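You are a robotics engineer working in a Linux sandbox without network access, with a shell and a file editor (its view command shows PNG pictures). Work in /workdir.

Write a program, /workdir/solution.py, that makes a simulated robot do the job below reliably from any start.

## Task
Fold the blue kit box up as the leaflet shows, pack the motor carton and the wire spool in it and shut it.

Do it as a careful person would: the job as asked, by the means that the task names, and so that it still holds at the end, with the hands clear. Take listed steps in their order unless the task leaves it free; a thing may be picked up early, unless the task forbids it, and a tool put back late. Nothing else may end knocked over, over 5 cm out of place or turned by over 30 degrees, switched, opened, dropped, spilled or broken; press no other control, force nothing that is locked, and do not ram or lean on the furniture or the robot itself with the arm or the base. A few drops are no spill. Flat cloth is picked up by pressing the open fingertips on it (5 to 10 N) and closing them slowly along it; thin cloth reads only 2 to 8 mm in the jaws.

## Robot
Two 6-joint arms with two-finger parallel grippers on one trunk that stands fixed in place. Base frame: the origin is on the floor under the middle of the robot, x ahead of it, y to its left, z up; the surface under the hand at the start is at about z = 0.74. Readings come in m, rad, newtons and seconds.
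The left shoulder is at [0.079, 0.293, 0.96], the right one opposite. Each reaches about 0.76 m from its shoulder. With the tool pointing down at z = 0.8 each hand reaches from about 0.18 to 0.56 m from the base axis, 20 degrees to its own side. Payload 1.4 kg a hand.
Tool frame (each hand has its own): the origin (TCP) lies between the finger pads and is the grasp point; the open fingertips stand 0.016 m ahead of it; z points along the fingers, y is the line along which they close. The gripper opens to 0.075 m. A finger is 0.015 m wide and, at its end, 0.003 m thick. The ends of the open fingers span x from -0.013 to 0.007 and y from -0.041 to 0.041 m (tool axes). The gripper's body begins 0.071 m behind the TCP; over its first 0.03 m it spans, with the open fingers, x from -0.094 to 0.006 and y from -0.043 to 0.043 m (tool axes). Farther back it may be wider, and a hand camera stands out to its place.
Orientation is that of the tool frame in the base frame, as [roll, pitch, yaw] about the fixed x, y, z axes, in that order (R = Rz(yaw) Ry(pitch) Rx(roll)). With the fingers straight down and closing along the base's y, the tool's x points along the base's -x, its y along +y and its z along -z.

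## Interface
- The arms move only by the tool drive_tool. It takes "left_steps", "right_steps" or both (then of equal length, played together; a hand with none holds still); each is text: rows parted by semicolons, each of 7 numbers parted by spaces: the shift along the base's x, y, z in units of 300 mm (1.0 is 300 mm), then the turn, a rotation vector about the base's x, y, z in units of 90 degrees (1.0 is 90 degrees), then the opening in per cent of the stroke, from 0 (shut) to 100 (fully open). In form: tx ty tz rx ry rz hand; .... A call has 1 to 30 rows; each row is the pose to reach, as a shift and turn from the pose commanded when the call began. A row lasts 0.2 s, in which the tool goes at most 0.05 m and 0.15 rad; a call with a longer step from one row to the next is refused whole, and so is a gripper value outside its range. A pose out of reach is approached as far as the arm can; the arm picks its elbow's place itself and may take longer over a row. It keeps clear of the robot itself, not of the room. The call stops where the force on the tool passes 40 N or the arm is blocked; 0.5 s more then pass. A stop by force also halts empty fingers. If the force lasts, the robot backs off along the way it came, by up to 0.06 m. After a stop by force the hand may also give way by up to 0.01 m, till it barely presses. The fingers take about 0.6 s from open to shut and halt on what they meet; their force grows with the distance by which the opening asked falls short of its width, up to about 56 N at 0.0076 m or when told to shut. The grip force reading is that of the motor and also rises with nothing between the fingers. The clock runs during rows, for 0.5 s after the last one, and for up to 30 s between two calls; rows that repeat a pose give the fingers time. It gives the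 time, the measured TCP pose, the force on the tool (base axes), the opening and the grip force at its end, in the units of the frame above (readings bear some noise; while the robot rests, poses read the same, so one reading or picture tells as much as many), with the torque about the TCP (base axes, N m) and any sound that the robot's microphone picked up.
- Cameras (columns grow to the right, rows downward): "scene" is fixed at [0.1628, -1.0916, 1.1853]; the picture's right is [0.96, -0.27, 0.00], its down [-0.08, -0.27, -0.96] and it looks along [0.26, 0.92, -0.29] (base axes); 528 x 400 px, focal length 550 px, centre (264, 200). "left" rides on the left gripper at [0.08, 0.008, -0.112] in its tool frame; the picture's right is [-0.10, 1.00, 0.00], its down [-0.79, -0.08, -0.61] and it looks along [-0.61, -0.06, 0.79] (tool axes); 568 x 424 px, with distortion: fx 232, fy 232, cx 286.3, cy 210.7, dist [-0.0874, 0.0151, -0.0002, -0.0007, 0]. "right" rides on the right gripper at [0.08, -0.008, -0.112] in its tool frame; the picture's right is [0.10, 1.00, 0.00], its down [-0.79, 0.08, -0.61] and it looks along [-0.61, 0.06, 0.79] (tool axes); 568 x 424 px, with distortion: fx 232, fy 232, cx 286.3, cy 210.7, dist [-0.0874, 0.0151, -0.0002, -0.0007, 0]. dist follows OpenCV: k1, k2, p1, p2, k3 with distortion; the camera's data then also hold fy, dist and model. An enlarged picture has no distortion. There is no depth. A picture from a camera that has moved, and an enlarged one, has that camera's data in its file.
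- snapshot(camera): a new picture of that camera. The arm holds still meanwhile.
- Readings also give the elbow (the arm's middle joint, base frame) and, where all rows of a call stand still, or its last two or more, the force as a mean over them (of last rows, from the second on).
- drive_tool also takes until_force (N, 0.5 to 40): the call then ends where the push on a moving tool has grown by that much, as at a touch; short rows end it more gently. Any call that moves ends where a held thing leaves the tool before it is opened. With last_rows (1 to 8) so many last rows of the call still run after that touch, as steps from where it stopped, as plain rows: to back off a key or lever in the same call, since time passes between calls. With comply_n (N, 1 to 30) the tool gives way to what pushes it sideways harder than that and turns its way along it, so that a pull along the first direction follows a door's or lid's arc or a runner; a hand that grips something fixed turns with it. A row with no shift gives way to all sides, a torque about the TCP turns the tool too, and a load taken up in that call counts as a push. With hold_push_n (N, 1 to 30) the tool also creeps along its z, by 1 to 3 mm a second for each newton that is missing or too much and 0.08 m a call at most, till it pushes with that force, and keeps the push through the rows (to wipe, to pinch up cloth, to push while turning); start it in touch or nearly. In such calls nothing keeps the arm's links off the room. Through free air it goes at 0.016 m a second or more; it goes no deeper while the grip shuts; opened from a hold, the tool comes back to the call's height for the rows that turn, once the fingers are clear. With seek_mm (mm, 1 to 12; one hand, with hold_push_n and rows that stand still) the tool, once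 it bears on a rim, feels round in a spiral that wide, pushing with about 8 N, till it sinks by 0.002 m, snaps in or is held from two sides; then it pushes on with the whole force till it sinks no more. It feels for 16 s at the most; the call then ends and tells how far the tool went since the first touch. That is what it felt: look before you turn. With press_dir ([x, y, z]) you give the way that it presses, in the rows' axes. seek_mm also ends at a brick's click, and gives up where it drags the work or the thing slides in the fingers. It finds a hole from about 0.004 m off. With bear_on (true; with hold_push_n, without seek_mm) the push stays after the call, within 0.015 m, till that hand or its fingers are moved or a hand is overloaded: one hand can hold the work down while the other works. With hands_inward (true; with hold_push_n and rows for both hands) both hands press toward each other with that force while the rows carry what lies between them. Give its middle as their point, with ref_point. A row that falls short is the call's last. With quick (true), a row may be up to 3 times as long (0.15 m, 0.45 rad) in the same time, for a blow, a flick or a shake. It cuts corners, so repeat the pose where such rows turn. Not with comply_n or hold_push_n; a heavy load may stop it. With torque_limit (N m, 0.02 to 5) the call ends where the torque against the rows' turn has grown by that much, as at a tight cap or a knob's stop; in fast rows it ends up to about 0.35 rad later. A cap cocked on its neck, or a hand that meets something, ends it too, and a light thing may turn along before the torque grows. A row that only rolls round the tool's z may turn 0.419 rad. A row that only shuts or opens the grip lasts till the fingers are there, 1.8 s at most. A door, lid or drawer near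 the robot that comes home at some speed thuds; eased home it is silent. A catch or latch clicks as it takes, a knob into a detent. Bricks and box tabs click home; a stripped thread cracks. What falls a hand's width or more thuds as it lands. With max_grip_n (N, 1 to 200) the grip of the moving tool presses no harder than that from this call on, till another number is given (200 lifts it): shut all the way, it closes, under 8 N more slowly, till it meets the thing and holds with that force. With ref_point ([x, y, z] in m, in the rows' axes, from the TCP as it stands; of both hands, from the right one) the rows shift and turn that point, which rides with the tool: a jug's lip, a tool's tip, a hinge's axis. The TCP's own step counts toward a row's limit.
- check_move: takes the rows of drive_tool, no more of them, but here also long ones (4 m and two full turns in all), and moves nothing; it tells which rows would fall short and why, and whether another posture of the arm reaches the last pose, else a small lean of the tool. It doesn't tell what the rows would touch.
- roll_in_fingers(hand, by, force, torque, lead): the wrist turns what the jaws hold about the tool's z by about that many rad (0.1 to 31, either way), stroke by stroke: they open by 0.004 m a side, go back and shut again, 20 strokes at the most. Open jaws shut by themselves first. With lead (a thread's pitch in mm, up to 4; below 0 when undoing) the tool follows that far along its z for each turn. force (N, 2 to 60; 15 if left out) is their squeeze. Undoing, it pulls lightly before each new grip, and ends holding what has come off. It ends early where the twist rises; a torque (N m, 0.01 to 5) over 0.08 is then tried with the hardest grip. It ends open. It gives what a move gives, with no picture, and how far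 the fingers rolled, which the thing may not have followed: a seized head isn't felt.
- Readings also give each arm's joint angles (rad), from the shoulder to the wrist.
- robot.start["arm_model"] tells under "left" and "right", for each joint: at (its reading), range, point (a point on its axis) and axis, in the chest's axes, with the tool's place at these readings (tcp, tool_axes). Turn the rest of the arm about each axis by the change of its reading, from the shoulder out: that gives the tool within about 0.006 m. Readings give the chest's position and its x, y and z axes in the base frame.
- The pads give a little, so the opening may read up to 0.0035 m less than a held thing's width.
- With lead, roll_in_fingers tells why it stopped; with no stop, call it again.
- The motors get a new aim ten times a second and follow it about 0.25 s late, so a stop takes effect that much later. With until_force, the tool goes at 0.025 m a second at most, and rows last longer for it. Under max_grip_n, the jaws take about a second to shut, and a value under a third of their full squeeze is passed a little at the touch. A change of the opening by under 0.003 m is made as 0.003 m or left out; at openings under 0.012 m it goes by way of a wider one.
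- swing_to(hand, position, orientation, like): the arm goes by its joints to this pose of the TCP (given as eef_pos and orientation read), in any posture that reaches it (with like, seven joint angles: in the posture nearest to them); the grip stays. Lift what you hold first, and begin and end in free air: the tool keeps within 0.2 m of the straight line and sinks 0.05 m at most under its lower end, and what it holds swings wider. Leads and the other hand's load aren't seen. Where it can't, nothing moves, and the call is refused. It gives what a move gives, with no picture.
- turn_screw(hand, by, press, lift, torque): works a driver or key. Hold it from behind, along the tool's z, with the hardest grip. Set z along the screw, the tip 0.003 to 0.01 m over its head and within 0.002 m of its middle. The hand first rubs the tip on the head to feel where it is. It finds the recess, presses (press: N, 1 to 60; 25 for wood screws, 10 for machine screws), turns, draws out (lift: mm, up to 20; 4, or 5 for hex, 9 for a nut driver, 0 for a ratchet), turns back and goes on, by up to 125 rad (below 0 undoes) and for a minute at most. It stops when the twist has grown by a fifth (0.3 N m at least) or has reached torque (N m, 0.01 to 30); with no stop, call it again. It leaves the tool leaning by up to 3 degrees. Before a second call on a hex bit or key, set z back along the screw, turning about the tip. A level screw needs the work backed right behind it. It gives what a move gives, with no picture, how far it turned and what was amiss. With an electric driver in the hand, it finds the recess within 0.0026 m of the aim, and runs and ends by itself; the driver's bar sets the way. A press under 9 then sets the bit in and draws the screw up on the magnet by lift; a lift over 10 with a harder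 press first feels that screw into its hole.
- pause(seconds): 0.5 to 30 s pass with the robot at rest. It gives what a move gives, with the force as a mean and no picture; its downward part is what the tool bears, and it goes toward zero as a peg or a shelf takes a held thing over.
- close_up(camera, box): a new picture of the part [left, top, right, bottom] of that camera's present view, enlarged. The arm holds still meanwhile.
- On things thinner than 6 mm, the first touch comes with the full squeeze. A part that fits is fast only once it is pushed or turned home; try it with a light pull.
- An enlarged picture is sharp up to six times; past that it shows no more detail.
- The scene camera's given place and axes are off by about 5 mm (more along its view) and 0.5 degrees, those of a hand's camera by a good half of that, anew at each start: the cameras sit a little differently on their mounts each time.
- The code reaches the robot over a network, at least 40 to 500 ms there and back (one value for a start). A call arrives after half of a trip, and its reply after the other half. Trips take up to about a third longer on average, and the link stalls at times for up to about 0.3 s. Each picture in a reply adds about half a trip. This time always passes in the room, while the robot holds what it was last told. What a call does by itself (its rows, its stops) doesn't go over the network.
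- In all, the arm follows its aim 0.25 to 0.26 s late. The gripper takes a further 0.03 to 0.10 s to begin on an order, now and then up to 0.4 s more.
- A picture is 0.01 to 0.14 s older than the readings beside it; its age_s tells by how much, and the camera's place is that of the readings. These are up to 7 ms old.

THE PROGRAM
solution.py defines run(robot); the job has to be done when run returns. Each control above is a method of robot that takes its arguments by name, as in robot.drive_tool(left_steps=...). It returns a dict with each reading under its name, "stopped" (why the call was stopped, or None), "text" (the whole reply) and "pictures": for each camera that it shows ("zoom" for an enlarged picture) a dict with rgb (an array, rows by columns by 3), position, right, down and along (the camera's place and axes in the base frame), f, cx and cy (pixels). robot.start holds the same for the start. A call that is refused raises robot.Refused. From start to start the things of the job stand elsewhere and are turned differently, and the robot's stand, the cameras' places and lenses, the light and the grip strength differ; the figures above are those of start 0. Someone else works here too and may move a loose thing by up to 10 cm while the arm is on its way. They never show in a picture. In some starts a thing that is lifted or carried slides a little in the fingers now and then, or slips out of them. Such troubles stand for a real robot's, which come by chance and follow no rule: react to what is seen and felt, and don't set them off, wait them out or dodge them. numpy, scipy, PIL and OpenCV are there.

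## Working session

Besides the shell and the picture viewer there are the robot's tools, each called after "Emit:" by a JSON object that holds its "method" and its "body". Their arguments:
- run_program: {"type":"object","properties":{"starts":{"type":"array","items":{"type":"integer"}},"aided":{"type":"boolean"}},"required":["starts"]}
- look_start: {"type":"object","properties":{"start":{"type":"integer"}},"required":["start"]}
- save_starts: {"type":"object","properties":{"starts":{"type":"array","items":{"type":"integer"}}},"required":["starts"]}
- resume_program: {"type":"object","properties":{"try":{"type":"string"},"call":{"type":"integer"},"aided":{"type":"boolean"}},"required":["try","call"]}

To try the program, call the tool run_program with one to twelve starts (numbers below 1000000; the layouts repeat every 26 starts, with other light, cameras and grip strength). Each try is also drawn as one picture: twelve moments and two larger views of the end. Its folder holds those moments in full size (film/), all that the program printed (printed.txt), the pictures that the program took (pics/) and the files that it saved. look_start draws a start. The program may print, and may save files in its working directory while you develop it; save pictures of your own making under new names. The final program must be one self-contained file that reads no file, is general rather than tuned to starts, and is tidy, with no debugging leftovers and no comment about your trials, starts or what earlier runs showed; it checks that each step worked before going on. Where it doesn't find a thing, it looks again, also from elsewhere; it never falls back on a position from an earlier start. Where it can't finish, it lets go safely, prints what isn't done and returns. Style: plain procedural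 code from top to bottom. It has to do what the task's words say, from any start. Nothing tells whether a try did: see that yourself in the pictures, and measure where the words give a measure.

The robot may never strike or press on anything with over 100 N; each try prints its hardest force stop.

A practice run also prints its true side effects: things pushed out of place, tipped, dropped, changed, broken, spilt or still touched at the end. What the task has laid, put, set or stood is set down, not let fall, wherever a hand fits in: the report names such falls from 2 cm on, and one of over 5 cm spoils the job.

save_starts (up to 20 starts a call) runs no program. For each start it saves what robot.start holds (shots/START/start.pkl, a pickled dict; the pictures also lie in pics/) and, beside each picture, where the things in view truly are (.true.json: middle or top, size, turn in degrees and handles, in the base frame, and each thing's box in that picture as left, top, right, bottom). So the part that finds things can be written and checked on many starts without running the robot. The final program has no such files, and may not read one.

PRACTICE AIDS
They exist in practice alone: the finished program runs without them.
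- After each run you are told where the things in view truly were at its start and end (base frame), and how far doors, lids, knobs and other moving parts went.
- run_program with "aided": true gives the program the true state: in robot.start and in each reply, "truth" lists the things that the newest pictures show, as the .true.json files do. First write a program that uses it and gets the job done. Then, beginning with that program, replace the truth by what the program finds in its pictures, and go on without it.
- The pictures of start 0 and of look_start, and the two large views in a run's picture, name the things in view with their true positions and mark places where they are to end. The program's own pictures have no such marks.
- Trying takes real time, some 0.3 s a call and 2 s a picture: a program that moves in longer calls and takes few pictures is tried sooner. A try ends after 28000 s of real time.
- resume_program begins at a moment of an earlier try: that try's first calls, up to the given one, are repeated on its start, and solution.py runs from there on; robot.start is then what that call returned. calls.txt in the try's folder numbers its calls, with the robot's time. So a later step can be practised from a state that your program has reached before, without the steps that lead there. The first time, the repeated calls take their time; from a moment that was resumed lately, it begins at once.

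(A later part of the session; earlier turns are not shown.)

Emit:
{"method": "run_program", "body": {"starts": [5200,5201,5202,5204,5205,5207,5209,5212,5213,5219,5222,5225], "aided": false}}

```text
start 5200: the program ran to its end; ended at 973 s after 583 calls; force stops 0; side effects: none; picture: runs/114_start5200/film.png
truly, at the start (base frame, m): blue kit box middle [0.377, 0.044, 0.741], turned -71.0 degrees; motor carton middle [0.4, 0.309, 0.754], turned -112.0 degrees; blue kit box inside top [0.379, 0.044, 0.743], turned -71.0 degrees; wire spool middle [0.428, -0.218, 0.753], turned -105.0 degrees; blue kit box left side middle [0.341, 0.146, 0.741], turned to 0.0 degrees (shut 90.0, open 0.0); blue kit box left back ear middle [0.433, 0.178, 0.741], turned to 0.0 degrees (shut 90.0, open 0.0); blue kit box left front ear middle [0.247, 0.112, 0.741], turned to -0.0 degrees (shut 90.0, open 0.0); blue kit box back wall middle [0.47, 0.076, 0.741], turned to -0.0 degrees (shut 90.0, open 0.0); blue kit box left lid wing middle [0.528, 0.201, 0.741], turned to 0.0 degrees (shut 90.0, open 0.0); blue kit box front wall middle [0.285, 0.011, 0.741], turned to -0.0 degrees (shut 90.0, open 0.0); blue kit box wall top middle [0.261, 0.003, 0.741], turned to -0.0 degrees (shut 90.0, open 0.0); blue kit box inner wall middle [0.238, -0.005, 0.741], turned to 0.0 degrees (shut 90.0, open 0.0); blue kit box lid middle [0.558, 0.107, 0.741], turned to 0.0 degrees (shut 90.0, open 0.0); blue kit box right side middle [0.413, -0.058, 0.741], turned to 0.0 degrees (shut 90.0, open 0.0); blue kit box right back ear middle [0.505, -0.026, 0.741], turned to 0.0 degrees (shut 90.0, open 0.0); blue kit box right front ear middle [0.318, -0.091, 0.741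], turned to -0.0 degrees (shut 90.0, open 0.0)
truly, at the end (base frame, m): blue kit box middle [0.438, -0.061, 0.741], turned 13.0 degrees; motor carton middle [0.4, -0.06, 0.757], turned -166.0 degrees; blue kit box inside top [0.437, -0.059, 0.743], turned 13.0 degrees; wire spool middle [0.474, -0.058, 0.756], turned -104.0 degrees; blue kit box wall top middle [0.455, -0.133, 0.785], turned to 86.4 degrees (shut 90.0, open 0.0); blue kit box front wall middle [0.455, -0.136, 0.763], turned to 89.3 degrees (shut 90.0, open 0.0); blue kit box inner wall middle [0.454, -0.129, 0.764], turned to 92.6 degrees (shut 90.0, open 0.0); blue kit box lid flap middle [0.453, -0.124, 0.761], turned to 84.1 degrees (shut 90.0, open 0.0); blue kit box left side middle [0.354, -0.081, 0.763], turned to 90.7 degrees (shut 90.0, open 0.0); blue kit box left lid wing middle [0.356, -0.075, 0.765], turned to 87.9 degrees (shut 90.0, open 0.0); blue kit box lid middle [0.436, -0.054, 0.781], turned to 95.4 degrees (shut 90.0, open 0.0); blue kit box left back ear middle [0.36, -0.004, 0.763], turned to 89.4 degrees (shut 90.0, open 0.0); blue kit box back wall middle [0.42, 0.014, 0.763], turned to 87.2 degrees (shut 90.0, open 0.0); blue kit box right back ear middle [0.481, 0.025, 0.763], turned to 89.3 degrees (shut 90.0, open 0.0); blue kit box right lid wing middle [0.517, -0.037, 0.765], turned to 88.6 degrees (shut 90.0, open 0.0); blue kit box right side middle [0.522, -0.041, 0.763], turned to 89.7 degrees (shut 90.0, open 0.0)
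truly, parts that move: blue kit box left side turns from 90 (shut) to 0 (open) degrees: 0 at the start, -0.1 to 143.2 on the way, 90.7 at the end; blue kit box left back ear turns from 90 (shut) to 0 (open) degrees: 0 at the start, -19.6 to 163.9 on the way, 89.4 at the end; blue kit box left front ear turns from 90 (shut) to 0 (open) degrees: -0 at the start, -19.6 to 156.9 on the way, 89.6 at the end; blue kit box back wall turns from 90 (shut) to 0 (open) degrees: -0 at the start, -1.3 to 90.7 on the way, 87.2 at the end; blue kit box left lid wing turns from 90 (shut) to 0 (open) degrees: 0 at the start, 0 to 151.7 on the way, 87.9 at the end; blue kit box front wall turns from 90 (shut) to 0 (open) degrees: -0 at the start, -0 to 91.5 on the way, 89.3 at the end; blue kit box wall top turns from 90 (shut) to 0 (open) degrees: -0 at the start, -0 to 94.1 on the way, 86.4 at the end; blue kit box inner wall turns from 90 (shut) to 0 (open) degrees: 0 at the start, 0 to 124.8 on the way, 92.6 at the end
The box is folded, packed and shut.

start 5201: the program ran to its end; ended at 976 s after 575 calls; force stops 0; side effects: none; picture: runs/114_start5201/film.png
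truly, at the start (base frame, m): blue kit box middle [0.402, 0.103, 0.741], turned -92.0 degrees; motor carton middle [0.411, 0.32, 0.754], turned 168.0 degrees; blue kit box inside top [0.404, 0.103, 0.743], turned -92.0 degrees; wire spool middle [0.464, -0.167, 0.753], turned -125.0 degrees; blue kit box right front ear middle [0.299, -0.002, 0.741], turned to -0.0 degrees (shut 90.0, open 0.0); blue kit box left front ear middle [0.305, 0.213, 0.741], turned to -0.0 degrees (shut 90.0, open 0.0); blue kit box left side middle [0.405, 0.211, 0.741], turned to 0.0 degrees (shut 90.0, open 0.0); blue kit box right side middle [0.399, -0.006, 0.741], turned to 0.0 degrees (shut 90.0, open 0.0); blue kit box wall top middle [0.279, 0.106, 0.741], turned to -0.0 degrees (shut 90.0, open 0.0); blue kit box front wall middle [0.304, 0.105, 0.741], turned to -0.0 degrees (shut 90.0, open 0.0); blue kit box inner wall middle [0.254, 0.107, 0.741], turned to -0.0 degrees (shut 90.0, open 0.0); blue kit box left back ear middle [0.503, 0.208, 0.741], turned to 0.0 degrees (shut 90.0, open 0.0); blue kit box back wall middle [0.5, 0.1, 0.741], turned to -0.0 degrees (shut 90.0, open 0.0); blue kit box right back ear middle [0.497, -0.008, 0.741], turned to 0.0 degrees (shut 90.0, open 0.0); blue kit box left lid wing middle [0.599, 0.195, 0.741], turned to 0.0 degrees (shut 90.0, open 0.0); blue kit box lid middle [0.593, 0.097, 0.741], turned to 0.0 degrees (shut 90.0, open 0.0)
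truly, at the end (base frame, m): blue kit box middle [0.437, -0.061, 0.741], turned 14.0 degrees; motor carton middle [0.406, -0.061, 0.757], turned -166.0 degrees; blue kit box inside top [0.437, -0.059, 0.743], turned 14.0 degrees; wire spool middle [0.472, -0.056, 0.756], turned -121.0 degrees; blue kit box wall top middle [0.455, -0.132, 0.785], turned to 86.3 degrees (shut 90.0, open 0.0); blue kit box front wall middle [0.456, -0.136, 0.763], turned to 89.3 degrees (shut 90.0, open 0.0); blue kit box inner wall middle [0.454, -0.129, 0.764], turned to 92.7 degrees (shut 90.0, open 0.0); blue kit box lid flap middle [0.453, -0.124, 0.761], turned to 84.1 degrees (shut 90.0, open 0.0); blue kit box left side middle [0.354, -0.082, 0.763], turned to 90.6 degrees (shut 90.0, open 0.0); blue kit box left lid wing middle [0.356, -0.076, 0.765], turned to 88.1 degrees (shut 90.0, open 0.0); blue kit box lid middle [0.436, -0.054, 0.781], turned to 95.4 degrees (shut 90.0, open 0.0); blue kit box left back ear middle [0.36, -0.004, 0.763], turned to 89.4 degrees (shut 90.0, open 0.0); blue kit box back wall middle [0.419, 0.014, 0.763], turned to 87.2 degrees (shut 90.0, open 0.0); blue kit box right lid wing middle [0.516, -0.036, 0.765], turned to 89.2 degrees (shut 90.0, open 0.0); blue kit box right side middle [0.521, -0.04, 0.763], turned to 89.6 degrees (shut 90.0, open 0.0); blue kit box right back ear middle [0.48, 0.025, 0.763], turned to 89.3 degrees (shut 90.0, open 0.0)
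truly, parts that move: blue kit box right front ear turns from 90 (shut) to 0 (open) degrees: -0 at the start, -12.8 to 156.8 on the way, 89.5 at the end; blue kit box left front ear turns from 90 (shut) to 0 (open) degrees: -0 at the start, -16.3 to 156.9 on the way, 89.6 at the end; blue kit box left side turns from 90 (shut) to 0 (open) degrees: 0 at the start, -0.1 to 141.9 on the way, 90.6 at the end; blue kit box right side turns from 90 (shut) to 0 (open) degrees: 0 at the start, -0.1 to 140.5 on the way, 89.6 at the end; blue kit box wall top turns from 90 (shut) to 0 (open) degrees: -0 at the start, -0 to 94.2 on the way, 86.3 at the end; blue kit box front wall turns from 90 (shut) to 0 (open) degrees: -0 at the start, -0 to 92.2 on the way, 89.3 at the end; blue kit box inner wall turns from 90 (shut) to 0 (open) degrees: -0 at the start, -0 to 123.9 on the way, 92.7 at the end; blue kit box left back ear turns from 90 (shut) to 0 (open) degrees: 0 at the start, -16.3 to 163.6 on the way, 89.4 at the end
The box is folded, packed and shut.

start 5202: the program ran to its end; ended at 1070 s after 595 calls; force stops 0; side effects: none; picture: runs/114_start5202/film.png
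truly, at the start (base frame, m): blue kit box middle [0.418, -0.084, 0.741], turned -60.0 degrees; motor carton middle [0.46, 0.253, 0.754], turned 131.0 degrees; blue kit box inside top [0.42, -0.084, 0.743], turned -60.0 degrees; wire spool middle [0.447, -0.269, 0.753], turned -72.0 degrees; blue kit box inner wall middle [0.29, -0.158, 0.741], turned to 0.0 degrees (shut 90.0, open 0.0); blue kit box wall top middle [0.311, -0.146, 0.741], turned to -0.0 degrees (shut 90.0, open 0.0); blue kit box front wall middle [0.333, -0.133, 0.741], turned to -0.0 degrees (shut 90.0, open 0.0); blue kit box right front ear middle [0.385, -0.228, 0.741], turned to -0.0 degrees (shut 90.0, open 0.0); blue kit box left front ear middle [0.277, -0.041, 0.741], turned to -0.0 degrees (shut 90.0, open 0.0); blue kit box left side middle [0.364, 0.009, 0.741], turned to 0.0 degrees (shut 90.0, open 0.0); blue kit box right side middle [0.472, -0.178, 0.741], turned to 0.0 degrees (shut 90.0, open 0.0); blue kit box left back ear middle [0.449, 0.058, 0.741], turned to 0.0 degrees (shut 90.0, open 0.0); blue kit box back wall middle [0.503, -0.035, 0.741], turned to -0.0 degrees (shut 90.0, open 0.0); blue kit box right back ear middle [0.557, -0.129, 0.741], turned to 0.0 degrees (shut 90.0, open 0.0); blue kit box left lid wing middle [0.537, 0.098, 0.741], turned to 0.0 degrees (shut 90.0, open 0.0); blue kit box lid middle [0.584, 0.011, 0.741], turned to 0.0 degrees (shut 90.0, open 0.0)
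truly, at the end (base frame, m): blue kit box middle [0.446, -0.067, 0.741], turned 14.0 degrees; motor carton middle [0.412, -0.064, 0.757], turned -164.0 degrees; blue kit box inside top [0.445, -0.065, 0.743], turned 14.0 degrees; wire spool middle [0.479, -0.064, 0.756], turned -62.0 degrees; blue kit box wall top middle [0.463, -0.139, 0.785], turned to 86.4 degrees (shut 90.0, open 0.0); blue kit box front wall middle [0.464, -0.142, 0.763], turned to 89.3 degrees (shut 90.0, open 0.0); blue kit box inner wall middle [0.462, -0.135, 0.764], turned to 92.7 degrees (shut 90.0, open 0.0); blue kit box lid flap middle [0.461, -0.13, 0.761], turned to 84.1 degrees (shut 90.0, open 0.0); blue kit box left side middle [0.362, -0.088, 0.763], turned to 90.1 degrees (shut 90.0, open 0.0); blue kit box left lid wing middle [0.364, -0.082, 0.765], turned to 88.4 degrees (shut 90.0, open 0.0); blue kit box lid middle [0.444, -0.06, 0.781], turned to 95.4 degrees (shut 90.0, open 0.0); blue kit box left back ear middle [0.368, -0.01, 0.763], turned to 89.4 degrees (shut 90.0, open 0.0); blue kit box back wall middle [0.427, 0.008, 0.763], turned to 87.2 degrees (shut 90.0, open 0.0); blue kit box right lid wing middle [0.525, -0.043, 0.765], turned to 88.0 degrees (shut 90.0, open 0.0); blue kit box right side middle [0.53, -0.047, 0.763], turned to 89.7 degrees (shut 90.0, open 0.0); blue kit box right back ear middle [0.489, 0.019, 0.763], turned to 89.3 degrees (shut 90.0, open 0.0)
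truly, parts that move: blue kit box inner wall turns from 90 (shut) to 0 (open) degrees: 0 at the start, 0 to 125.7 on the way, 92.7 at the end; blue kit box wall top turns from 90 (shut) to 0 (open) degrees: -0 at the start, -0 to 93.9 on the way, 86.4 at the end; blue kit box front wall turns from 90 (shut) to 0 (open) degrees: -0 at the start, -0 to 92.6 on the way, 89.3 at the end; blue kit box right front ear turns from 90 (shut) to 0 (open) degrees: -0 at the start, -12.7 to 157.2 on the way, 89.5 at the end; blue kit box left front ear turns from 90 (shut) to 0 (open) degrees: -0 at the start, -16.1 to 157.7 on the way, 89.5 at the end; blue kit box left side turns from 90 (shut) to 0 (open) degrees: 0 at the start, -0.2 to 141.9 on the way, 90.1 at the end; blue kit box right side turns from 90 (shut) to 0 (open) degrees: 0 at the start, -0.1 to 140.5 on the way, 89.7 at the end; blue kit box left back ear turns from 90 (shut) to 0 (open) degrees: 0 at the start, -16.1 to 163.3 on the way, 89.4 at the end
The box is folded, packed and shut.

start 5204: the program ran to its end; ended at 1077 s after 564 calls; force stops 0; side effects: none; picture: runs/114_start5204/film.png
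truly, at the start (base frame, m): blue kit box middle [0.439, -0.001, 0.741], turned -75.0 degrees; motor carton middle [0.482, 0.248, 0.754], turned 3.0 degrees; blue kit box inside top [0.441, 0.0, 0.743], turned -75.0 degrees; wire spool middle [0.477, -0.208, 0.753], turned -82.0 degrees; blue kit box left side middle [0.411, 0.104, 0.741], turned to 0.0 degrees (shut 90.0, open 0.0); blue kit box left front ear middle [0.314, 0.077, 0.741], turned to -0.0 degrees (shut 90.0, open 0.0); blue kit box left back ear middle [0.505, 0.129, 0.741], turned to 0.0 degrees (shut 90.0, open 0.0); blue kit box front wall middle [0.345, -0.026, 0.741], turned to -0.0 degrees (shut 90.0, open 0.0); blue kit box wall top middle [0.321, -0.033, 0.741], turned to -0.0 degrees (shut 90.0, open 0.0); blue kit box inner wall middle [0.297, -0.039, 0.741], turned to 0.0 degrees (shut 90.0, open 0.0); blue kit box back wall middle [0.534, 0.025, 0.741], turned to -0.0 degrees (shut 90.0, open 0.0); blue kit box left lid wing middle [0.601, 0.145, 0.741], turned to 0.0 degrees (shut 90.0, open 0.0); blue kit box lid middle [0.624, 0.049, 0.741], turned to 0.0 degrees (shut 90.0, open 0.0); blue kit box right side middle [0.468, -0.105, 0.741], turned to 0.0 degrees (shut 90.0, open 0.0); blue kit box right front ear middle [0.371, -0.131, 0.741], turned to -0.0 degrees (shut 90.0, open 0.0); blue kit box right back ear middle [0.562, -0.079, 0.741], turned to 0.0 degrees (shut 90.0, open 0.0)
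truly, at the end (base frame, m): blue kit box middle [0.44, -0.066, 0.741], turned 12.0 degrees; motor carton middle [0.404, -0.063, 0.757], turned 13.0 degrees; blue kit box inside top [0.439, -0.064, 0.743], turned 12.0 degrees; wire spool middle [0.475, -0.061, 0.756], turned -92.0 degrees; blue kit box wall top middle [0.456, -0.137, 0.785], turned to 86.2 degrees (shut 90.0, open 0.0); blue kit box front wall middle [0.456, -0.141, 0.763], turned to 89.3 degrees (shut 90.0, open 0.0); blue kit box inner wall middle [0.455, -0.134, 0.764], turned to 92.8 degrees (shut 90.0, open 0.0); blue kit box lid flap middle [0.454, -0.129, 0.761], turned to 84.2 degrees (shut 90.0, open 0.0); blue kit box left side middle [0.355, -0.084, 0.763], turned to 89.9 degrees (shut 90.0, open 0.0); blue kit box left lid wing middle [0.358, -0.079, 0.765], turned to 87.5 degrees (shut 90.0, open 0.0); blue kit box lid middle [0.438, -0.059, 0.781], turned to 95.4 degrees (shut 90.0, open 0.0); blue kit box left back ear middle [0.363, -0.007, 0.763], turned to 89.4 degrees (shut 90.0, open 0.0); blue kit box back wall middle [0.423, 0.01, 0.763], turned to 87.2 degrees (shut 90.0, open 0.0); blue kit box right back ear middle [0.485, 0.02, 0.763], turned to 89.3 degrees (shut 90.0, open 0.0); blue kit box right lid wing middle [0.519, -0.043, 0.765], turned to 87.7 degrees (shut 90.0, open 0.0); blue kit box right side middle [0.524, -0.047, 0.763], turned to 89.6 degrees (shut 90.0, open 0.0)
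truly, parts that move: blue kit box left side turns from 90 (shut) to 0 (open) degrees: 0 at the start, -0.1 to 141.9 on the way, 89.9 at the end; blue kit box left front ear turns from 90 (shut) to 0 (open) degrees: -0 at the start, -16 to 157 on the way, 89.5 at the end; blue kit box left back ear turns from 90 (shut) to 0 (open) degrees: 0 at the start, -16 to 163.1 on the way, 89.4 at the end; blue kit box front wall turns from 90 (shut) to 0 (open) degrees: -0 at the start, -0 to 91.2 on the way, 89.3 at the end; blue kit box wall top turns from 90 (shut) to 0 (open) degrees: -0 at the start, -0 to 94.3 on the way, 86.2 at the end; blue kit box inner wall turns from 90 (shut) to 0 (open) degrees: 0 at the start, 0 to 124.1 on the way, 92.8 at the end; blue kit box back wall turns from 90 (shut) to 0 (open) degrees: -0 at the start, -1.5 to 90.7 on the way, 87.2 at the end; blue kit box left lid wing turns from 90 (shut) to 0 (open) degrees: 0 at the start, 0 to 150.2 on the way, 87.5 at the end
The box is folded, packed and shut.

start 5205: the program ran to its end; ended at 1005 s after 567 calls; force stops 0; side effects: none; picture: runs/114_start5205/film.png
truly, at the start (base frame, m): blue kit box middle [0.44, 0.039, 0.741], turned -87.0 degrees; motor carton middle [0.413, 0.266, 0.754], turned 155.0 degrees; blue kit box inside top [0.442, 0.039, 0.743], turned -87.0 degrees; wire spool middle [0.434, -0.22, 0.753], turned -90.0 degrees; orange t-shirt middle [0.738, -0.401, 0.772], its own corners (two of the hem, then the upper outer ends) [[0.659, -0.405, 0.741], [0.731, -0.397, 0.741], [0.787, -0.499, 0.741], [0.683, -0.324, 0.741]], the middle of its top edge [0.822, -0.423, 0.745], 20% lying open; blue kit box left front ear middle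 [0.334, 0.142, 0.741], turned to -0.0 degrees (shut 90.0, open 0.0)
truly, at the end (base frame, m): blue kit box middle [0.433, -0.064, 0.741], turned 14.0 degrees; motor carton middle [0.394, -0.065, 0.757], turned -166.0 degrees; blue kit box inside top [0.432, -0.062, 0.743], turned 14.0 degrees; wire spool middle [0.465, -0.06, 0.756], turned -91.0 degrees; blue kit box wall top middle [0.45, -0.135, 0.785], turned to 86.8 degrees (shut 90.0, open 0.0); blue kit box front wall middle [0.451, -0.138, 0.763], turned to 89.3 degrees (shut 90.0, open 0.0); blue kit box inner wall middle [0.449, -0.131, 0.764], turned to 92.3 degrees (shut 90.0, open 0.0); blue kit box lid flap middle [0.448, -0.127, 0.761], turned to 84.1 degrees (shut 90.0, open 0.0); blue kit box left side middle [0.349, -0.084, 0.763], turned to 91.0 degrees (shut 90.0, open 0.0); blue kit box left lid wing middle [0.351, -0.078, 0.765], turned to 88.5 degrees (shut 90.0, open 0.0); blue kit box lid middle [0.431, -0.057, 0.781], turned to 95.4 degrees (shut 90.0, open 0.0); blue kit box left back ear middle [0.355, -0.007, 0.762], turned to 89.4 degrees (shut 90.0, open 0.0); blue kit box back wall middle [0.414, 0.012, 0.763], turned to 87.2 degrees (shut 90.0, open 0.0); blue kit box right lid wing middle [0.512, -0.039, 0.765], turned to 87.9 degrees (shut 90.0, open 0.0); blue kit box right side middle [0.517, -0.043, 0.763], turned to 89.7 degrees (shut 90.0, open 0.0); blue kit box right back ear middle [0.476, 0.023, 0.763], turned to 89.3 degrees (shut 90.0, open 0.0)
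truly, parts that move: blue kit box left front ear turns from 90 (shut) to 0 (open) degrees: -0 at the start, -23.5 to 157.3 on the way, 89.6 at the end; blue kit box left side turns from 90 (shut) to 0 (open) degrees: 0 at the start, -0.1 to 144.6 on the way, 91 at the end; blue kit box left back ear turns from 90 (shut) to 0 (open) degrees: 0 at the start, -23.4 to 164 on the way, 89.4 at the end; blue kit box front wall turns from 90 (shut) to 0 (open) degrees: -0 at the start, -0 to 91.5 on the way, 89.3 at the end; blue kit box wall top turns from 90 (shut) to 0 (open) degrees: -0 at the start, -0 to 94.3 on the way, 86.8 at the end; blue kit box inner wall turns from 90 (shut) to 0 (open) degrees: 0 at the start, 0 to 123.2 on the way, 92.3 at the end; blue kit box back wall turns from 90 (shut) to 0 (open) degrees: -0 at the start, -1.2 to 90.7 on the way, 87.2 at the end; blue kit box left lid wing turns from 90 (shut) to 0 (open) degrees: 0 at the start, 0 to 153.1 on the way, 88.5 at the end
The box is folded, packed and shut.

start 5207: the program ran to its end; ended at 1034 s after 586 calls; force stops 0; side effects: none; picture: runs/114_start5207/film.png
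truly, at the start (base frame, m): blue kit box middle [0.44, 0.012, 0.741], turned -129.0 degrees; motor carton middle [0.393, 0.336, 0.754], turned -130.0 degrees; blue kit box inside top [0.441, 0.011, 0.743], turned -129.0 degrees; wire spool middle [0.396, -0.21, 0.753], turned -113.0 degrees; blue kit box inner wall middle [0.326, 0.106, 0.741], turned to 0.0 degrees (shut 90.0, open 0.0); blue kit box right side middle [0.371, -0.072, 0.741], turned to 0.0 degrees (shut 90.0, open 0.0); blue kit box wall top middle [0.344, 0.09, 0.741], turned to -0.0 degrees (shut 90.0, open 0.0); blue kit box front wall middle [0.364, 0.074, 0.741], turned to -0.0 degrees (shut 90.0, open 0.0); blue kit box right front ear middle [0.294, -0.008, 0.741], turned to -0.0 degrees (shut 90.0, open 0.0); blue kit box right back ear middle [0.447, -0.133, 0.741], turned to 0.0 degrees (shut 90.0, open 0.0); blue kit box left front ear middle [0.431, 0.159, 0.741], turned to -0.0 degrees (shut 90.0, open 0.0); blue kit box back wall middle [0.516, -0.05, 0.741], turned to -0.0 degrees (shut 90.0, open 0.0); blue kit box left side middle [0.508, 0.096, 0.741], turned to 0.0 degrees (shut 90.0, open 0.0); blue kit box right lid wing middle [0.528, -0.187, 0.741], turned to 0.0 degrees (shut 90.0, open 0.0); blue kit box lid middle [0.588, -0.109, 0.741], turned to 0.0 degrees (shut 90.0, open 0.0); blue kit box left back ear middle [0.584, 0.034, 0.741], turned to 0.0 degrees (shut 90.0, open 0.0)
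truly, at the end (base frame, m): blue kit box middle [0.44, -0.063, 0.741], turned 13.0 degrees; motor carton middle [0.407, -0.061, 0.757], turned -166.0 degrees; blue kit box inside top [0.439, -0.061, 0.743], turned 13.0 degrees; wire spool middle [0.474, -0.059, 0.756], turned -122.0 degrees; blue kit box wall top middle [0.456, -0.135, 0.785], turned to 86.3 degrees (shut 90.0, open 0.0); blue kit box front wall middle [0.457, -0.138, 0.763], turned to 89.3 degrees (shut 90.0, open 0.0); blue kit box inner wall middle [0.456, -0.131, 0.764], turned to 92.7 degrees (shut 90.0, open 0.0); blue kit box lid flap middle [0.455, -0.126, 0.761], turned to 84.1 degrees (shut 90.0, open 0.0); blue kit box left side middle [0.356, -0.083, 0.763], turned to 90.5 degrees (shut 90.0, open 0.0); blue kit box left lid wing middle [0.358, -0.077, 0.765], turned to 88.2 degrees (shut 90.0, open 0.0); blue kit box lid middle [0.438, -0.056, 0.781], turned to 95.4 degrees (shut 90.0, open 0.0); blue kit box left back ear middle [0.362, -0.006, 0.763], turned to 89.4 degrees (shut 90.0, open 0.0); blue kit box back wall middle [0.422, 0.013, 0.763], turned to 87.2 degrees (shut 90.0, open 0.0); blue kit box right lid wing middle [0.519, -0.039, 0.765], turned to 87.8 degrees (shut 90.0, open 0.0); blue kit box right side middle [0.524, -0.043, 0.763], turned to 89.7 degrees (shut 90.0, open 0.0); blue kit box right back ear middle [0.483, 0.023, 0.763], turned to 89.3 degrees (shut 90.0, open 0.0)
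truly, parts that move: blue kit box inner wall turns from 90 (shut) to 0 (open) degrees: 0 at the start, 0 to 124.5 on the way, 92.7 at the end; blue kit box right side turns from 90 (shut) to 0 (open) degrees: 0 at the start, -0.2 to 141.5 on the way, 89.7 at the end; blue kit box wall top turns from 90 (shut) to 0 (open) degrees: -0 at the start, -0 to 95 on the way, 86.3 at the end; blue kit box front wall turns from 90 (shut) to 0 (open) degrees: -0 at the start, -0 to 91.8 on the way, 89.3 at the end; blue kit box right front ear turns from 90 (shut) to 0 (open) degrees: -0 at the start, -14.8 to 156.3 on the way, 89.5 at the end; blue kit box right back ear turns from 90 (shut) to 0 (open) degrees: 0 at the start, -14.8 to 154.2 on the way, 89.3 at the end; blue kit box left front ear turns from 90 (shut) to 0 (open) degrees: -0 at the start, -18.2 to 158.1 on the way, 89.6 at the end; blue kit box back wall turns from 90 (shut) to 0 (open) degrees: -0 at the start, -1.3 to 90.7 on the way, 87.2 at the end
The box is folded, packed and shut.

start 5209: the program ran to its end; ended at 994 s after 572 calls; force stops 0; side effects: none; picture: runs/114_start5209/film.png
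truly, at the start (base frame, m): blue kit box middle [0.446, 0.015, 0.741], turned -114.0 degrees; motor carton middle [0.407, 0.324, 0.754], turned 102.0 degrees; blue kit box inside top [0.447, 0.014, 0.743], turned -114.0 degrees; wire spool middle [0.463, -0.21, 0.753], turned -115.0 degrees; duster middle [0.692, 0.5, 0.76], its own corners [[0.741, 0.528, 0.746], [0.785, 0.455, 0.741], [0.693, 0.526, 0.78], [0.64, 0.577, 0.741]], 20% lying open; blue kit box left front ear middle [0.399, 0.154, 0.741], turned to -0.0 degrees (shut 90.0, open 0.0)
truly, at the end (base frame, m): blue kit box middle [0.426, -0.068, 0.741], turned 13.0 degrees; motor carton middle [0.39, -0.066, 0.757], turned -167.0 degrees; blue kit box inside top [0.425, -0.067, 0.743], turned 13.0 degrees; wire spool middle [0.462, -0.063, 0.756], turned -124.0 degrees; blue kit box wall top middle [0.442, -0.14, 0.785], turned to 85.7 degrees (shut 90.0, open 0.0); blue kit box front wall middle [0.443, -0.143, 0.763], turned to 89.3 degrees (shut 90.0, open 0.0); blue kit box inner wall middle [0.441, -0.136, 0.764], turned to 93.4 degrees (shut 90.0, open 0.0); blue kit box lid flap middle [0.44, -0.132, 0.761], turned to 84.1 degrees (shut 90.0, open 0.0); blue kit box left side middle [0.341, -0.087, 0.763], turned to 90.1 degrees (shut 90.0, open 0.0); blue kit box left lid wing middle [0.344, -0.081, 0.765], turned to 88.1 degrees (shut 90.0, open 0.0); blue kit box lid middle [0.424, -0.061, 0.781], turned to 95.4 degrees (shut 90.0, open 0.0); blue kit box left back ear middle [0.349, -0.01, 0.763], turned to 89.4 degrees (shut 90.0, open 0.0); blue kit box back wall middle [0.409, 0.008, 0.763], turned to 87.2 degrees (shut 90.0, open 0.0); blue kit box right lid wing middle [0.505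, -0.045, 0.765], turned to 87.5 degrees (shut 90.0, open 0.0); blue kit box right back ear middle [0.47, 0.017, 0.763], turned to 89.3 degrees (shut 90.0, open 0.0); blue kit box right side middle [0.51, -0.049, 0.763], turned to 89.7 degrees (shut 90.0, open 0.0)
truly, parts that move: blue kit box left front ear turns from 90 (shut) to 0 (open) degrees: -0 at the start, -16.7 to 157.2 on the way, 89.5 at the end; blue kit box inner wall turns from 90 (shut) to 0 (open) degrees: 0 at the start, 0 to 126.9 on the way, 93.4 at the end; blue kit box wall top turns from 90 (shut) to 0 (open) degrees: -0 at the start, -0 to 93.9 on the way, 85.7 at the end; blue kit box left side turns from 90 (shut) to 0 (open) degrees: 0 at the start, -0.1 to 142.1 on the way, 90.1 at the end; blue kit box front wall turns from 90 (shut) to 0 (open) degrees: -0 at the start, -0 to 91.5 on the way, 89.3 at the end; blue kit box left back ear turns from 90 (shut) to 0 (open) degrees: 0 at the start, -16.6 to 163.2 on the way, 89.4 at the end; blue kit box right front ear turns from 90 (shut) to 0 (open) degrees: -0 at the start, -23.3 to 158.3 on the way, 89.5 at the end; blue kit box back wall turns from 90 (shut) to 0 (open) degrees: -0 at the start, -1.4 to 90.7 on the way, 87.2 at the end
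The box is folded, packed and shut.

start 5212: the program ran to its end; ended at 958 s after 585 calls; force stops 0; side effects: none; picture: runs/114_start5212/film.png
truly, at the start (base frame, m): blue kit box middle [0.394, 0.087, 0.741], turned -88.0 degrees; motor carton middle [0.342, 0.335, 0.754], turned 145.0 degrees; blue kit box inside top [0.395, 0.087, 0.743], turned -88.0 degrees; wire spool middle [0.338, -0.214, 0.753], turned -71.0 degrees; blue kit box right front ear middle [0.297, -0.025, 0.741], turned to -0.0 degrees (shut 90.0, open 0.0); blue kit box wall top middle [0.271, 0.082, 0.741], turned to -0.0 degrees (shut 90.0, open 0.0); blue kit box inner wall middle [0.246, 0.082, 0.741], turned to 0.0 degrees (shut 90.0, open 0.0); blue kit box front wall middle [0.295, 0.083, 0.741], turned to -0.0 degrees (shut 90.0, open 0.0); blue kit box right side middle [0.397, -0.022, 0.741], turned to 0.0 degrees (shut 90.0, open 0.0); blue kit box right back ear middle [0.495, -0.018, 0.741], turned to 0.0 degrees (shut 90.0, open 0.0); blue kit box left front ear middle [0.29, 0.191, 0.741], turned to -0.0 degrees (shut 90.0, open 0.0); blue kit box back wall middle [0.492, 0.09, 0.741], turned to -0.0 degrees (shut 90.0, open 0.0); blue kit box left side middle [0.39, 0.195, 0.741], turned to 0.0 degrees (shut 90.0, open 0.0); blue kit box left back ear middle [0.488, 0.198, 0.741], turned to 0.0 degrees (shut 90.0, open 0.0); blue kit box right lid wing middle [0.591, -0.005, 0.741], turned to 0.0 degrees (shut 90.0, open 0.0); blue kit box lid middle [0.585, 0.093, 0.741], turned to 0.0 degrees (shut 90.0, open 0.0)
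truly, at the end (base frame, m): blue kit box middle [0.429, -0.068, 0.741], turned 11.0 degrees; motor carton middle [0.397, -0.065, 0.757], turned -168.0 degrees; blue kit box inside top [0.429, -0.067, 0.743], turned 11.0 degrees; wire spool middle [0.465, -0.067, 0.756], turned -75.0 degrees; blue kit box wall top middle [0.443, -0.141, 0.785], turned to 86.4 degrees (shut 90.0, open 0.0); blue kit box front wall middle [0.444, -0.144, 0.763], turned to 89.3 degrees (shut 90.0, open 0.0); blue kit box inner wall middle [0.443, -0.137, 0.764], turned to 92.6 degrees (shut 90.0, open 0.0); blue kit box lid flap middle [0.442, -0.132, 0.762], turned to 84.6 degrees (shut 90.0, open 0.0); blue kit box left side middle [0.344, -0.085, 0.763], turned to 90.2 degrees (shut 90.0, open 0.0); blue kit box left lid wing middle [0.347, -0.079, 0.765], turned to 87.9 degrees (shut 90.0, open 0.0); blue kit box lid middle [0.428, -0.061, 0.782], turned to 95.0 degrees (shut 90.0, open 0.0); blue kit box left back ear middle [0.354, -0.008, 0.763], turned to 89.4 degrees (shut 90.0, open 0.0); blue kit box back wall middle [0.414, 0.008, 0.763], turned to 87.2 degrees (shut 90.0, open 0.0); blue kit box right lid wing middle [0.509, -0.048, 0.765], turned to 87.5 degrees (shut 90.0, open 0.0); blue kit box right side middle [0.514, -0.052, 0.763], turned to 89.6 degrees (shut 90.0, open 0.0); blue kit box right back ear middle [0.476, 0.016, 0.763], turned to 89.3 degrees (shut 90.0, open 0.0)
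truly, parts that move: blue kit box right front ear turns from 90 (shut) to 0 (open) degrees: -0 at the start, -23.2 to 157.5 on the way, 89.5 at the end; blue kit box wall top turns from 90 (shut) to 0 (open) degrees: -0 at the start, -0 to 94.1 on the way, 86.4 at the end; blue kit box inner wall turns from 90 (shut) to 0 (open) degrees: 0 at the start, 0 to 123.8 on the way, 92.6 at the end; blue kit box front wall turns from 90 (shut) to 0 (open) degrees: -0 at the start, -0 to 91.4 on the way, 89.3 at the end; blue kit box right side turns from 90 (shut) to 0 (open) degrees: 0 at the start, -0.1 to 144.5 on the way, 89.6 at the end; blue kit box right back ear turns from 90 (shut) to 0 (open) degrees: 0 at the start, -23.1 to 150.4 on the way, 89.3 at the end; blue kit box left front ear turns from 90 (shut) to 0 (open) degrees: -0 at the start, -17.4 to 157.5 on the way, 89.5 at the end; blue kit box back wall turns from 90 (shut) to 0 (open) degrees: -0 at the start, -1.2 to 90.7 on the way, 87.2 at the end
The box is folded, packed and shut.

start 5213: the program ran to its end; ended at 951 s after 583 calls; force stops 0; side effects: none; picture: runs/114_start5213/film.png
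truly, at the start (base frame, m): blue kit box middle [0.426, -0.116, 0.741], turned -117.0 degrees; motor carton middle [0.396, 0.232, 0.754], turned -7.0 degrees; blue kit box inside top [0.428, -0.117, 0.743], turned -117.0 degrees; wire spool middle [0.369, -0.322, 0.753], turned -99.0 degrees; blue kit box right side middle [0.378, -0.213, 0.741], turned to 0.0 degrees (shut 90.0, open 0.0); blue kit box right front ear middle [0.288, -0.167, 0.741], turned to -0.0 degrees (shut 90.0, open 0.0); blue kit box right back ear middle [0.465, -0.256, 0.741], turned to 0.0 degrees (shut 90.0, open 0.0); blue kit box inner wall middle [0.294, -0.05, 0.741], turned to 0.0 degrees (shut 90.0, open 0.0); blue kit box wall top middle [0.316, -0.061, 0.741], turned to -0.0 degrees (shut 90.0, open 0.0); blue kit box left front ear middle [0.385, 0.026, 0.741], turned to -0.0 degrees (shut 90.0, open 0.0); blue kit box front wall middle [0.338, -0.072, 0.741], turned to -0.0 degrees (shut 90.0, open 0.0); blue kit box back wall middle [0.514, -0.16, 0.741], turned to -0.0 degrees (shut 90.0, open 0.0); blue kit box right lid wing middle [0.555, -0.291, 0.741], turned to 0.0 degrees (shut 90.0, open 0.0); blue kit box left side middle [0.475, -0.019, 0.741], turned to 0.0 degrees (shut 90.0, open 0.0); blue kit box lid middle [0.597, -0.202, 0.741], turned to 0.0 degrees (shut 90.0, open 0.0); blue kit box left back ear middle [0.562, -0.063, 0.741], turned to 0.0 degrees (shut 90.0, open 0.0)
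truly, at the end (base frame, m): blue kit box middle [0.429, -0.065, 0.741], turned 13.0 degrees; motor carton middle [0.396, -0.061, 0.757], turned 13.0 degrees; blue kit box inside top [0.429, -0.064, 0.743], turned 13.0 degrees; wire spool middle [0.463, -0.062, 0.756], turned -92.0 degrees; blue kit box wall top middle [0.446, -0.137, 0.785], turned to 86.3 degrees (shut 90.0, open 0.0); blue kit box front wall middle [0.447, -0.14, 0.763], turned to 89.3 degrees (shut 90.0, open 0.0); blue kit box inner wall middle [0.445, -0.133, 0.764], turned to 92.7 degrees (shut 90.0, open 0.0); blue kit box lid flap middle [0.444, -0.129, 0.761], turned to 84.1 degrees (shut 90.0, open 0.0); blue kit box left side middle [0.345, -0.085, 0.763], turned to 90.4 degrees (shut 90.0, open 0.0); blue kit box left lid wing middle [0.348, -0.079, 0.765], turned to 88.6 degrees (shut 90.0, open 0.0); blue kit box lid middle [0.428, -0.058, 0.781], turned to 95.4 degrees (shut 90.0, open 0.0); blue kit box left back ear middle [0.352, -0.008, 0.763], turned to 89.4 degrees (shut 90.0, open 0.0); blue kit box back wall middle [0.412, 0.01, 0.763], turned to 87.2 degrees (shut 90.0, open 0.0); blue kit box right lid wing middle [0.509, -0.042, 0.765], turned to 87.6 degrees (shut 90.0, open 0.0); blue kit box right side middle [0.514, -0.046, 0.763], turned to 89.9 degrees (shut 90.0, open 0.0); blue kit box right back ear middle [0.473, 0.02, 0.763], turned to 89.3 degrees (shut 90.0, open 0.0)
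truly, parts that move: blue kit box right side turns from 90 (shut) to 0 (open) degrees: 0 at the start, -0.1 to 142.4 on the way, 89.9 at the end; blue kit box right front ear turns from 90 (shut) to 0 (open) degrees: -0 at the start, -17.4 to 156.9 on the way, 89.5 at the end; blue kit box right back ear turns from 90 (shut) to 0 (open) degrees: 0 at the start, -17.4 to 153.3 on the way, 89.3 at the end; blue kit box inner wall turns from 90 (shut) to 0 (open) degrees: 0 at the start, 0 to 123.5 on the way, 92.7 at the end; blue kit box wall top turns from 90 (shut) to 0 (open) degrees: -0 at the start, -0 to 95 on the way, 86.3 at the end; blue kit box left front ear turns from 90 (shut) to 0 (open) degrees: -0 at the start, -26.1 to 157.4 on the way, 89.6 at the end; blue kit box front wall turns from 90 (shut) to 0 (open) degrees: -0 at the start, -0 to 91.5 on the way, 89.3 at the end; blue kit box back wall turns from 90 (shut) to 0 (open) degrees: -0 at the start, -1.8 to 90.7 on the way, 87.2 at the end
The box is folded, packed and shut.

start 5219: the program ran to its end; ended at 920 s after 560 calls; force stops 0; side effects: none; picture: runs/114_start5219/film.png
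truly, at the start (base frame, m): blue kit box middle [0.454, -0.094, 0.741], turned -104.0 degrees; motor carton middle [0.405, 0.159, 0.754], turned -85.0 degrees; blue kit box inside top [0.455, -0.094, 0.743], turned -104.0 degrees; wire spool middle [0.427, -0.369, 0.753], turned -79.0 degrees; blue kit box right front ear middle [0.33, -0.174, 0.741], turned to -0.0 degrees (shut 90.0, open 0.0)
truly, at the end (base frame, m): blue kit box middle [0.427, -0.06, 0.741], turned 13.0 degrees; motor carton middle [0.393, -0.059, 0.757], turned 13.0 degrees; blue kit box inside top [0.427, -0.058, 0.743], turned 13.0 degrees; wire spool middle [0.461, -0.06, 0.756], turned -55.0 degrees; blue kit box wall top middle [0.444, -0.132, 0.785], turned to 87.0 degrees (shut 90.0, open 0.0); blue kit box front wall middle [0.445, -0.135, 0.763], turned to 89.3 degrees (shut 90.0, open 0.0); blue kit box inner wall middle [0.443, -0.128, 0.764], turned to 92.1 degrees (shut 90.0, open 0.0); blue kit box lid flap middle [0.442, -0.124, 0.761], turned to 84.1 degrees (shut 90.0, open 0.0); blue kit box left side middle [0.344, -0.08, 0.763], turned to 91.4 degrees (shut 90.0, open 0.0); blue kit box left lid wing middle [0.346, -0.074, 0.765], turned to 89.0 degrees (shut 90.0, open 0.0); blue kit box lid middle [0.426, -0.053, 0.781], turned to 95.4 degrees (shut 90.0, open 0.0); blue kit box left back ear middle [0.351, -0.003, 0.762], turned to 89.4 degrees (shut 90.0, open 0.0); blue kit box back wall middle [0.41, 0.015, 0.763], turned to 87.2 degrees (shut 90.0, open 0.0); blue kit box right back ear middle [0.471, 0.026, 0.763], turned to 89.3 degrees (shut 90.0, open 0.0); blue kit box right lid wing middle [0.507, -0.036, 0.765], turned to 87.7 degrees (shut 90.0,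 open 0.0); blue kit box right side middle [0.512, -0.04, 0.763], turned to 89.6 degrees (shut 90.0, open 0.0)
truly, parts that move: blue kit box right front ear turns from 90 (shut) to 0 (open) degrees: -0 at the start, -24.4 to 156.3 on the way, 89.5 at the end; blue kit box left front ear turns from 90 (shut) to 0 (open) degrees: -0 at the start, -27.8 to 156.7 on the way, 89.6 at the end; blue kit box left side turns from 90 (shut) to 0 (open) degrees: 0 at the start, -0.1 to 146.2 on the way, 91.4 at the end; blue kit box inner wall turns from 90 (shut) to 0 (open) degrees: 0 at the start, 0 to 127 on the way, 92.1 at the end; blue kit box wall top turns from 90 (shut) to 0 (open) degrees: -0 at the start, -0 to 94.4 on the way, 87 at the end; blue kit box front wall turns from 90 (shut) to 0 (open) degrees: -0 at the start, -0 to 91.5 on the way, 89.3 at the end; blue kit box left back ear turns from 90 (shut) to 0 (open) degrees: 0 at the start, -27.8 to 164.2 on the way, 89.4 at the end; blue kit box right side turns from 90 (shut) to 0 (open) degrees: 0 at the start, -0.1 to 144.9 on the way, 89.6 at the end
The box is folded, packed and shut.

start 5222: the program ran to its end; ended at 911 s after 563 calls; force stops 0; side effects: none; picture: runs/114_start5222/film.png
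truly, at the start (base frame, m): blue kit box middle [0.479, -0.098, 0.741], turned -125.0 degrees; motor carton middle [0.417, 0.126, 0.754], turned -40.0 degrees; blue kit box inside top [0.481, -0.099, 0.743], turned -125.0 degrees; wire spool middle [0.412, -0.374, 0.753], turned -84.0 degrees; blue kit box right side middle [0.417, -0.186, 0.741], turned to 0.0 degrees (shut 90.0, open 0.0); blue kit box right front ear middle [0.335, -0.128, 0.741], turned to -0.0 degrees (shut 90.0, open 0.0); blue kit box right back ear middle [0.496, -0.242, 0.741], turned to 0.0 degrees (shut 90.0, open 0.0); blue kit box right lid wing middle [0.58, -0.29, 0.741], turned to 0.0 degrees (shut 90.0, open 0.0); blue kit box front wall middle [0.399, -0.041, 0.741], turned to -0.0 degrees (shut 90.0, open 0.0); blue kit box back wall middle [0.559, -0.155, 0.741], turned to -0.0 degrees (shut 90.0, open 0.0); blue kit box wall top middle [0.379, -0.026, 0.741], turned to -0.0 degrees (shut 90.0, open 0.0); blue kit box inner wall middle [0.359, -0.012, 0.741], turned to 0.0 degrees (shut 90.0, open 0.0); blue kit box lid middle [0.635, -0.209, 0.741], turned to 0.0 degrees (shut 90.0, open 0.0); blue kit box left side middle [0.542, -0.01, 0.741], turned to 0.0 degrees (shut 90.0, open 0.0); blue kit box left front ear middle [0.46, 0.048, 0.741], turned to -0.0 degrees (shut 90.0, open 0.0); blue kit box left back ear middle [0.621, -0.066, 0.741], turned to 0.0 degrees (shut 90.0, open 0.0)
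truly, at the end (base frame, m): blue kit box middle [0.427, -0.067, 0.741], turned 12.0 degrees; motor carton middle [0.391, -0.064, 0.757], turned 13.0 degrees; blue kit box inside top [0.426, -0.065, 0.743], turned 12.0 degrees; wire spool middle [0.462, -0.063, 0.756], turned -64.0 degrees; blue kit box wall top middle [0.442, -0.139, 0.785], turned to 85.9 degrees (shut 90.0, open 0.0); blue kit box front wall middle [0.443, -0.142, 0.763], turned to 89.3 degrees (shut 90.0, open 0.0); blue kit box inner wall middle [0.441, -0.135, 0.764], turned to 93.2 degrees (shut 90.0, open 0.0); blue kit box lid flap middle [0.44, -0.131, 0.762], turned to 84.5 degrees (shut 90.0, open 0.0); blue kit box left side middle [0.342, -0.085, 0.763], turned to 90.4 degrees (shut 90.0, open 0.0); blue kit box left lid wing middle [0.345, -0.08, 0.765], turned to 88.9 degrees (shut 90.0, open 0.0); blue kit box lid middle [0.425, -0.06, 0.782], turned to 95.0 degrees (shut 90.0, open 0.0); blue kit box left back ear middle [0.351, -0.008, 0.763], turned to 89.4 degrees (shut 90.0, open 0.0); blue kit box back wall middle [0.41, 0.009, 0.763], turned to 87.2 degrees (shut 90.0, open 0.0); blue kit box right lid wing middle [0.506, -0.045, 0.765], turned to 88.3 degrees (shut 90.0, open 0.0); blue kit box right side middle [0.511, -0.049, 0.763], turned to 89.6 degrees (shut 90.0, open 0.0); blue kit box right back ear middle [0.472, 0.018, 0.763], turned to 89.3 degrees (shut 90.0, open 0.0)
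truly, parts that move: blue kit box right side turns from 90 (shut) to 0 (open) degrees: 0 at the start, -0.1 to 144.6 on the way, 89.6 at the end; blue kit box right front ear turns from 90 (shut) to 0 (open) degrees: -0 at the start, -23.3 to 157.7 on the way, 89.5 at the end; blue kit box right back ear turns from 90 (shut) to 0 (open) degrees: 0 at the start, -23.3 to 152.6 on the way, 89.3 at the end; blue kit box right lid wing turns from 90 (shut) to 0 (open) degrees: 0 at the start, 0 to 153 on the way, 88.3 at the end; blue kit box front wall turns from 90 (shut) to 0 (open) degrees: -0 at the start, -0 to 91.6 on the way, 89.3 at the end; blue kit box back wall turns from 90 (shut) to 0 (open) degrees: -0 at the start, -1.9 to 90.7 on the way, 87.2 at the end; blue kit box wall top turns from 90 (shut) to 0 (open) degrees: -0 at the start, -0 to 93.9 on the way, 85.9 at the end; blue kit box inner wall turns from 90 (shut) to 0 (open) degrees: 0 at the start, 0 to 126.4 on the way, 93.2 at the end
The box is folded, packed and shut.

start 5225: the program ran to its end; ended at 967 s after 586 calls; force stops 0; side effects: none; picture: runs/114_start5225/film.png
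truly, at the start (base frame, m): blue kit box middle [0.363, -0.137, 0.741], turned -73.0 degrees; motor carton middle [0.423, 0.173, 0.754], turned 97.0 degrees; blue kit box inside top [0.365, -0.137, 0.743], turned -73.0 degrees; wire spool middle [0.405, -0.373, 0.753], turned -98.0 degrees; blue kit box right side middle [0.394, -0.241, 0.741], turned to 0.0 degrees (shut 90.0, open 0.0); blue kit box right front ear middle [0.298, -0.269, 0.741], turned to -0.0 degrees (shut 90.0, open 0.0); blue kit box right back ear middle [0.488, -0.212, 0.741], turned to 0.0 degrees (shut 90.0, open 0.0); blue kit box front wall middle [0.269, -0.165, 0.741], turned to -0.0 degrees (shut 90.0, open 0.0); blue kit box wall top middle [0.245, -0.173, 0.741], turned to -0.0 degrees (shut 90.0, open 0.0); blue kit box inner wall middle [0.222, -0.18, 0.741], turned to -0.0 degrees (shut 90.0, open 0.0); blue kit box back wall middle [0.457, -0.109, 0.741], turned to -0.0 degrees (shut 90.0, open 0.0); blue kit box right lid wing middle [0.577, -0.175, 0.741], turned to 0.0 degrees (shut 90.0, open 0.0); blue kit box left side middle [0.332, -0.034, 0.741], turned to 0.0 degrees (shut 90.0, open 0.0); blue kit box left front ear middle [0.236, -0.063, 0.741], turned to -0.0 degrees (shut 90.0, open 0.0); blue kit box lid middle [0.546, -0.082, 0.741], turned to 0.0 degrees (shut 90.0, open 0.0); blue kit box left back ear middle [0.426, -0.006, 0.741], turned to 0.0 degrees (shut 90.0, open 0.0)
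truly, at the end (base frame, m): blue kit box middle [0.429, -0.064, 0.741], turned 14.0 degrees; motor carton middle [0.394, -0.062, 0.757], turned -165.0 degrees; blue kit box inside top [0.428, -0.063, 0.743], turned 14.0 degrees; wire spool middle [0.464, -0.06, 0.756], turned -72.0 degrees; blue kit box wall top middle [0.446, -0.136, 0.785], turned to 86.7 degrees (shut 90.0, open 0.0); blue kit box front wall middle [0.447, -0.139, 0.763], turned to 89.3 degrees (shut 90.0, open 0.0); blue kit box inner wall middle [0.445, -0.132, 0.764], turned to 92.3 degrees (shut 90.0, open 0.0); blue kit box lid flap middle [0.444, -0.127, 0.761], turned to 84.1 degrees (shut 90.0, open 0.0); blue kit box left side middle [0.345, -0.084, 0.763], turned to 90.5 degrees (shut 90.0, open 0.0); blue kit box left lid wing middle [0.347, -0.079, 0.765], turned to 88.2 degrees (shut 90.0, open 0.0); blue kit box lid middle [0.427, -0.057, 0.781], turned to 95.4 degrees (shut 90.0, open 0.0); blue kit box left back ear middle [0.351, -0.007, 0.763], turned to 89.4 degrees (shut 90.0, open 0.0); blue kit box back wall middle [0.411, 0.011, 0.763], turned to 87.2 degrees (shut 90.0, open 0.0); blue kit box right lid wing middle [0.508, -0.04, 0.765], turned to 87.6 degrees (shut 90.0, open 0.0); blue kit box right side middle [0.513, -0.044, 0.763], turned to 89.6 degrees (shut 90.0, open 0.0); blue kit box right back ear middle [0.472, 0.022, 0.763], turned to 89.3 degrees (shut 90.0, open 0.0)
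truly, parts that move: blue kit box right side turns from 90 (shut) to 0 (open) degrees: 0 at the start, -0.1 to 143.7 on the way, 89.6 at the end; blue kit box right front ear turns from 90 (shut) to 0 (open) degrees: -0 at the start, -20.9 to 156.2 on the way, 89.5 at the end; blue kit box right back ear turns from 90 (shut) to 0 (open) degrees: 0 at the start, -20.8 to 152.1 on the way, 89.3 at the end; blue kit box front wall turns from 90 (shut) to 0 (open) degrees: -0 at the start, -0 to 92 on the way, 89.3 at the end; blue kit box wall top turns from 90 (shut) to 0 (open) degrees: -0 at the start, -0 to 94.3 on the way, 86.7 at the end; blue kit box inner wall turns from 90 (shut) to 0 (open) degrees: -0 at the start, -0 to 124.3 on the way, 92.3 at the end; blue kit box back wall turns from 90 (shut) to 0 (open) degrees: -0 at the start, -2.1 to 90.7 on the way, 87.2 at the end; blue kit box right lid wing turns from 90 (shut) to 0 (open) degrees: 0 at the start, 0 to 151.3 on the way, 87.6 at the end
The box is folded, packed and shut.
```

```bash
cd /workdir; python - <<'EOF'
import glob,numpy as np
from PIL import Image
ims=[]
for d in sorted(glob.glob('runs/114_start*')):
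    f=sorted(glob.glob(d+'/film/*.png'))[-1]
    im=Image.open(f).convert('RGB'); ims.append(np.array(im.resize((330,int(330*im.height/im.width)))))
Image.fromarray(np.vstack([np.hstack(ims[i:i+4]) for i in (0,4,8)])).save('/tmp/m.png')
EOF
cmp solution.py dev/final_v3.py && echo same
```

```text
same
```

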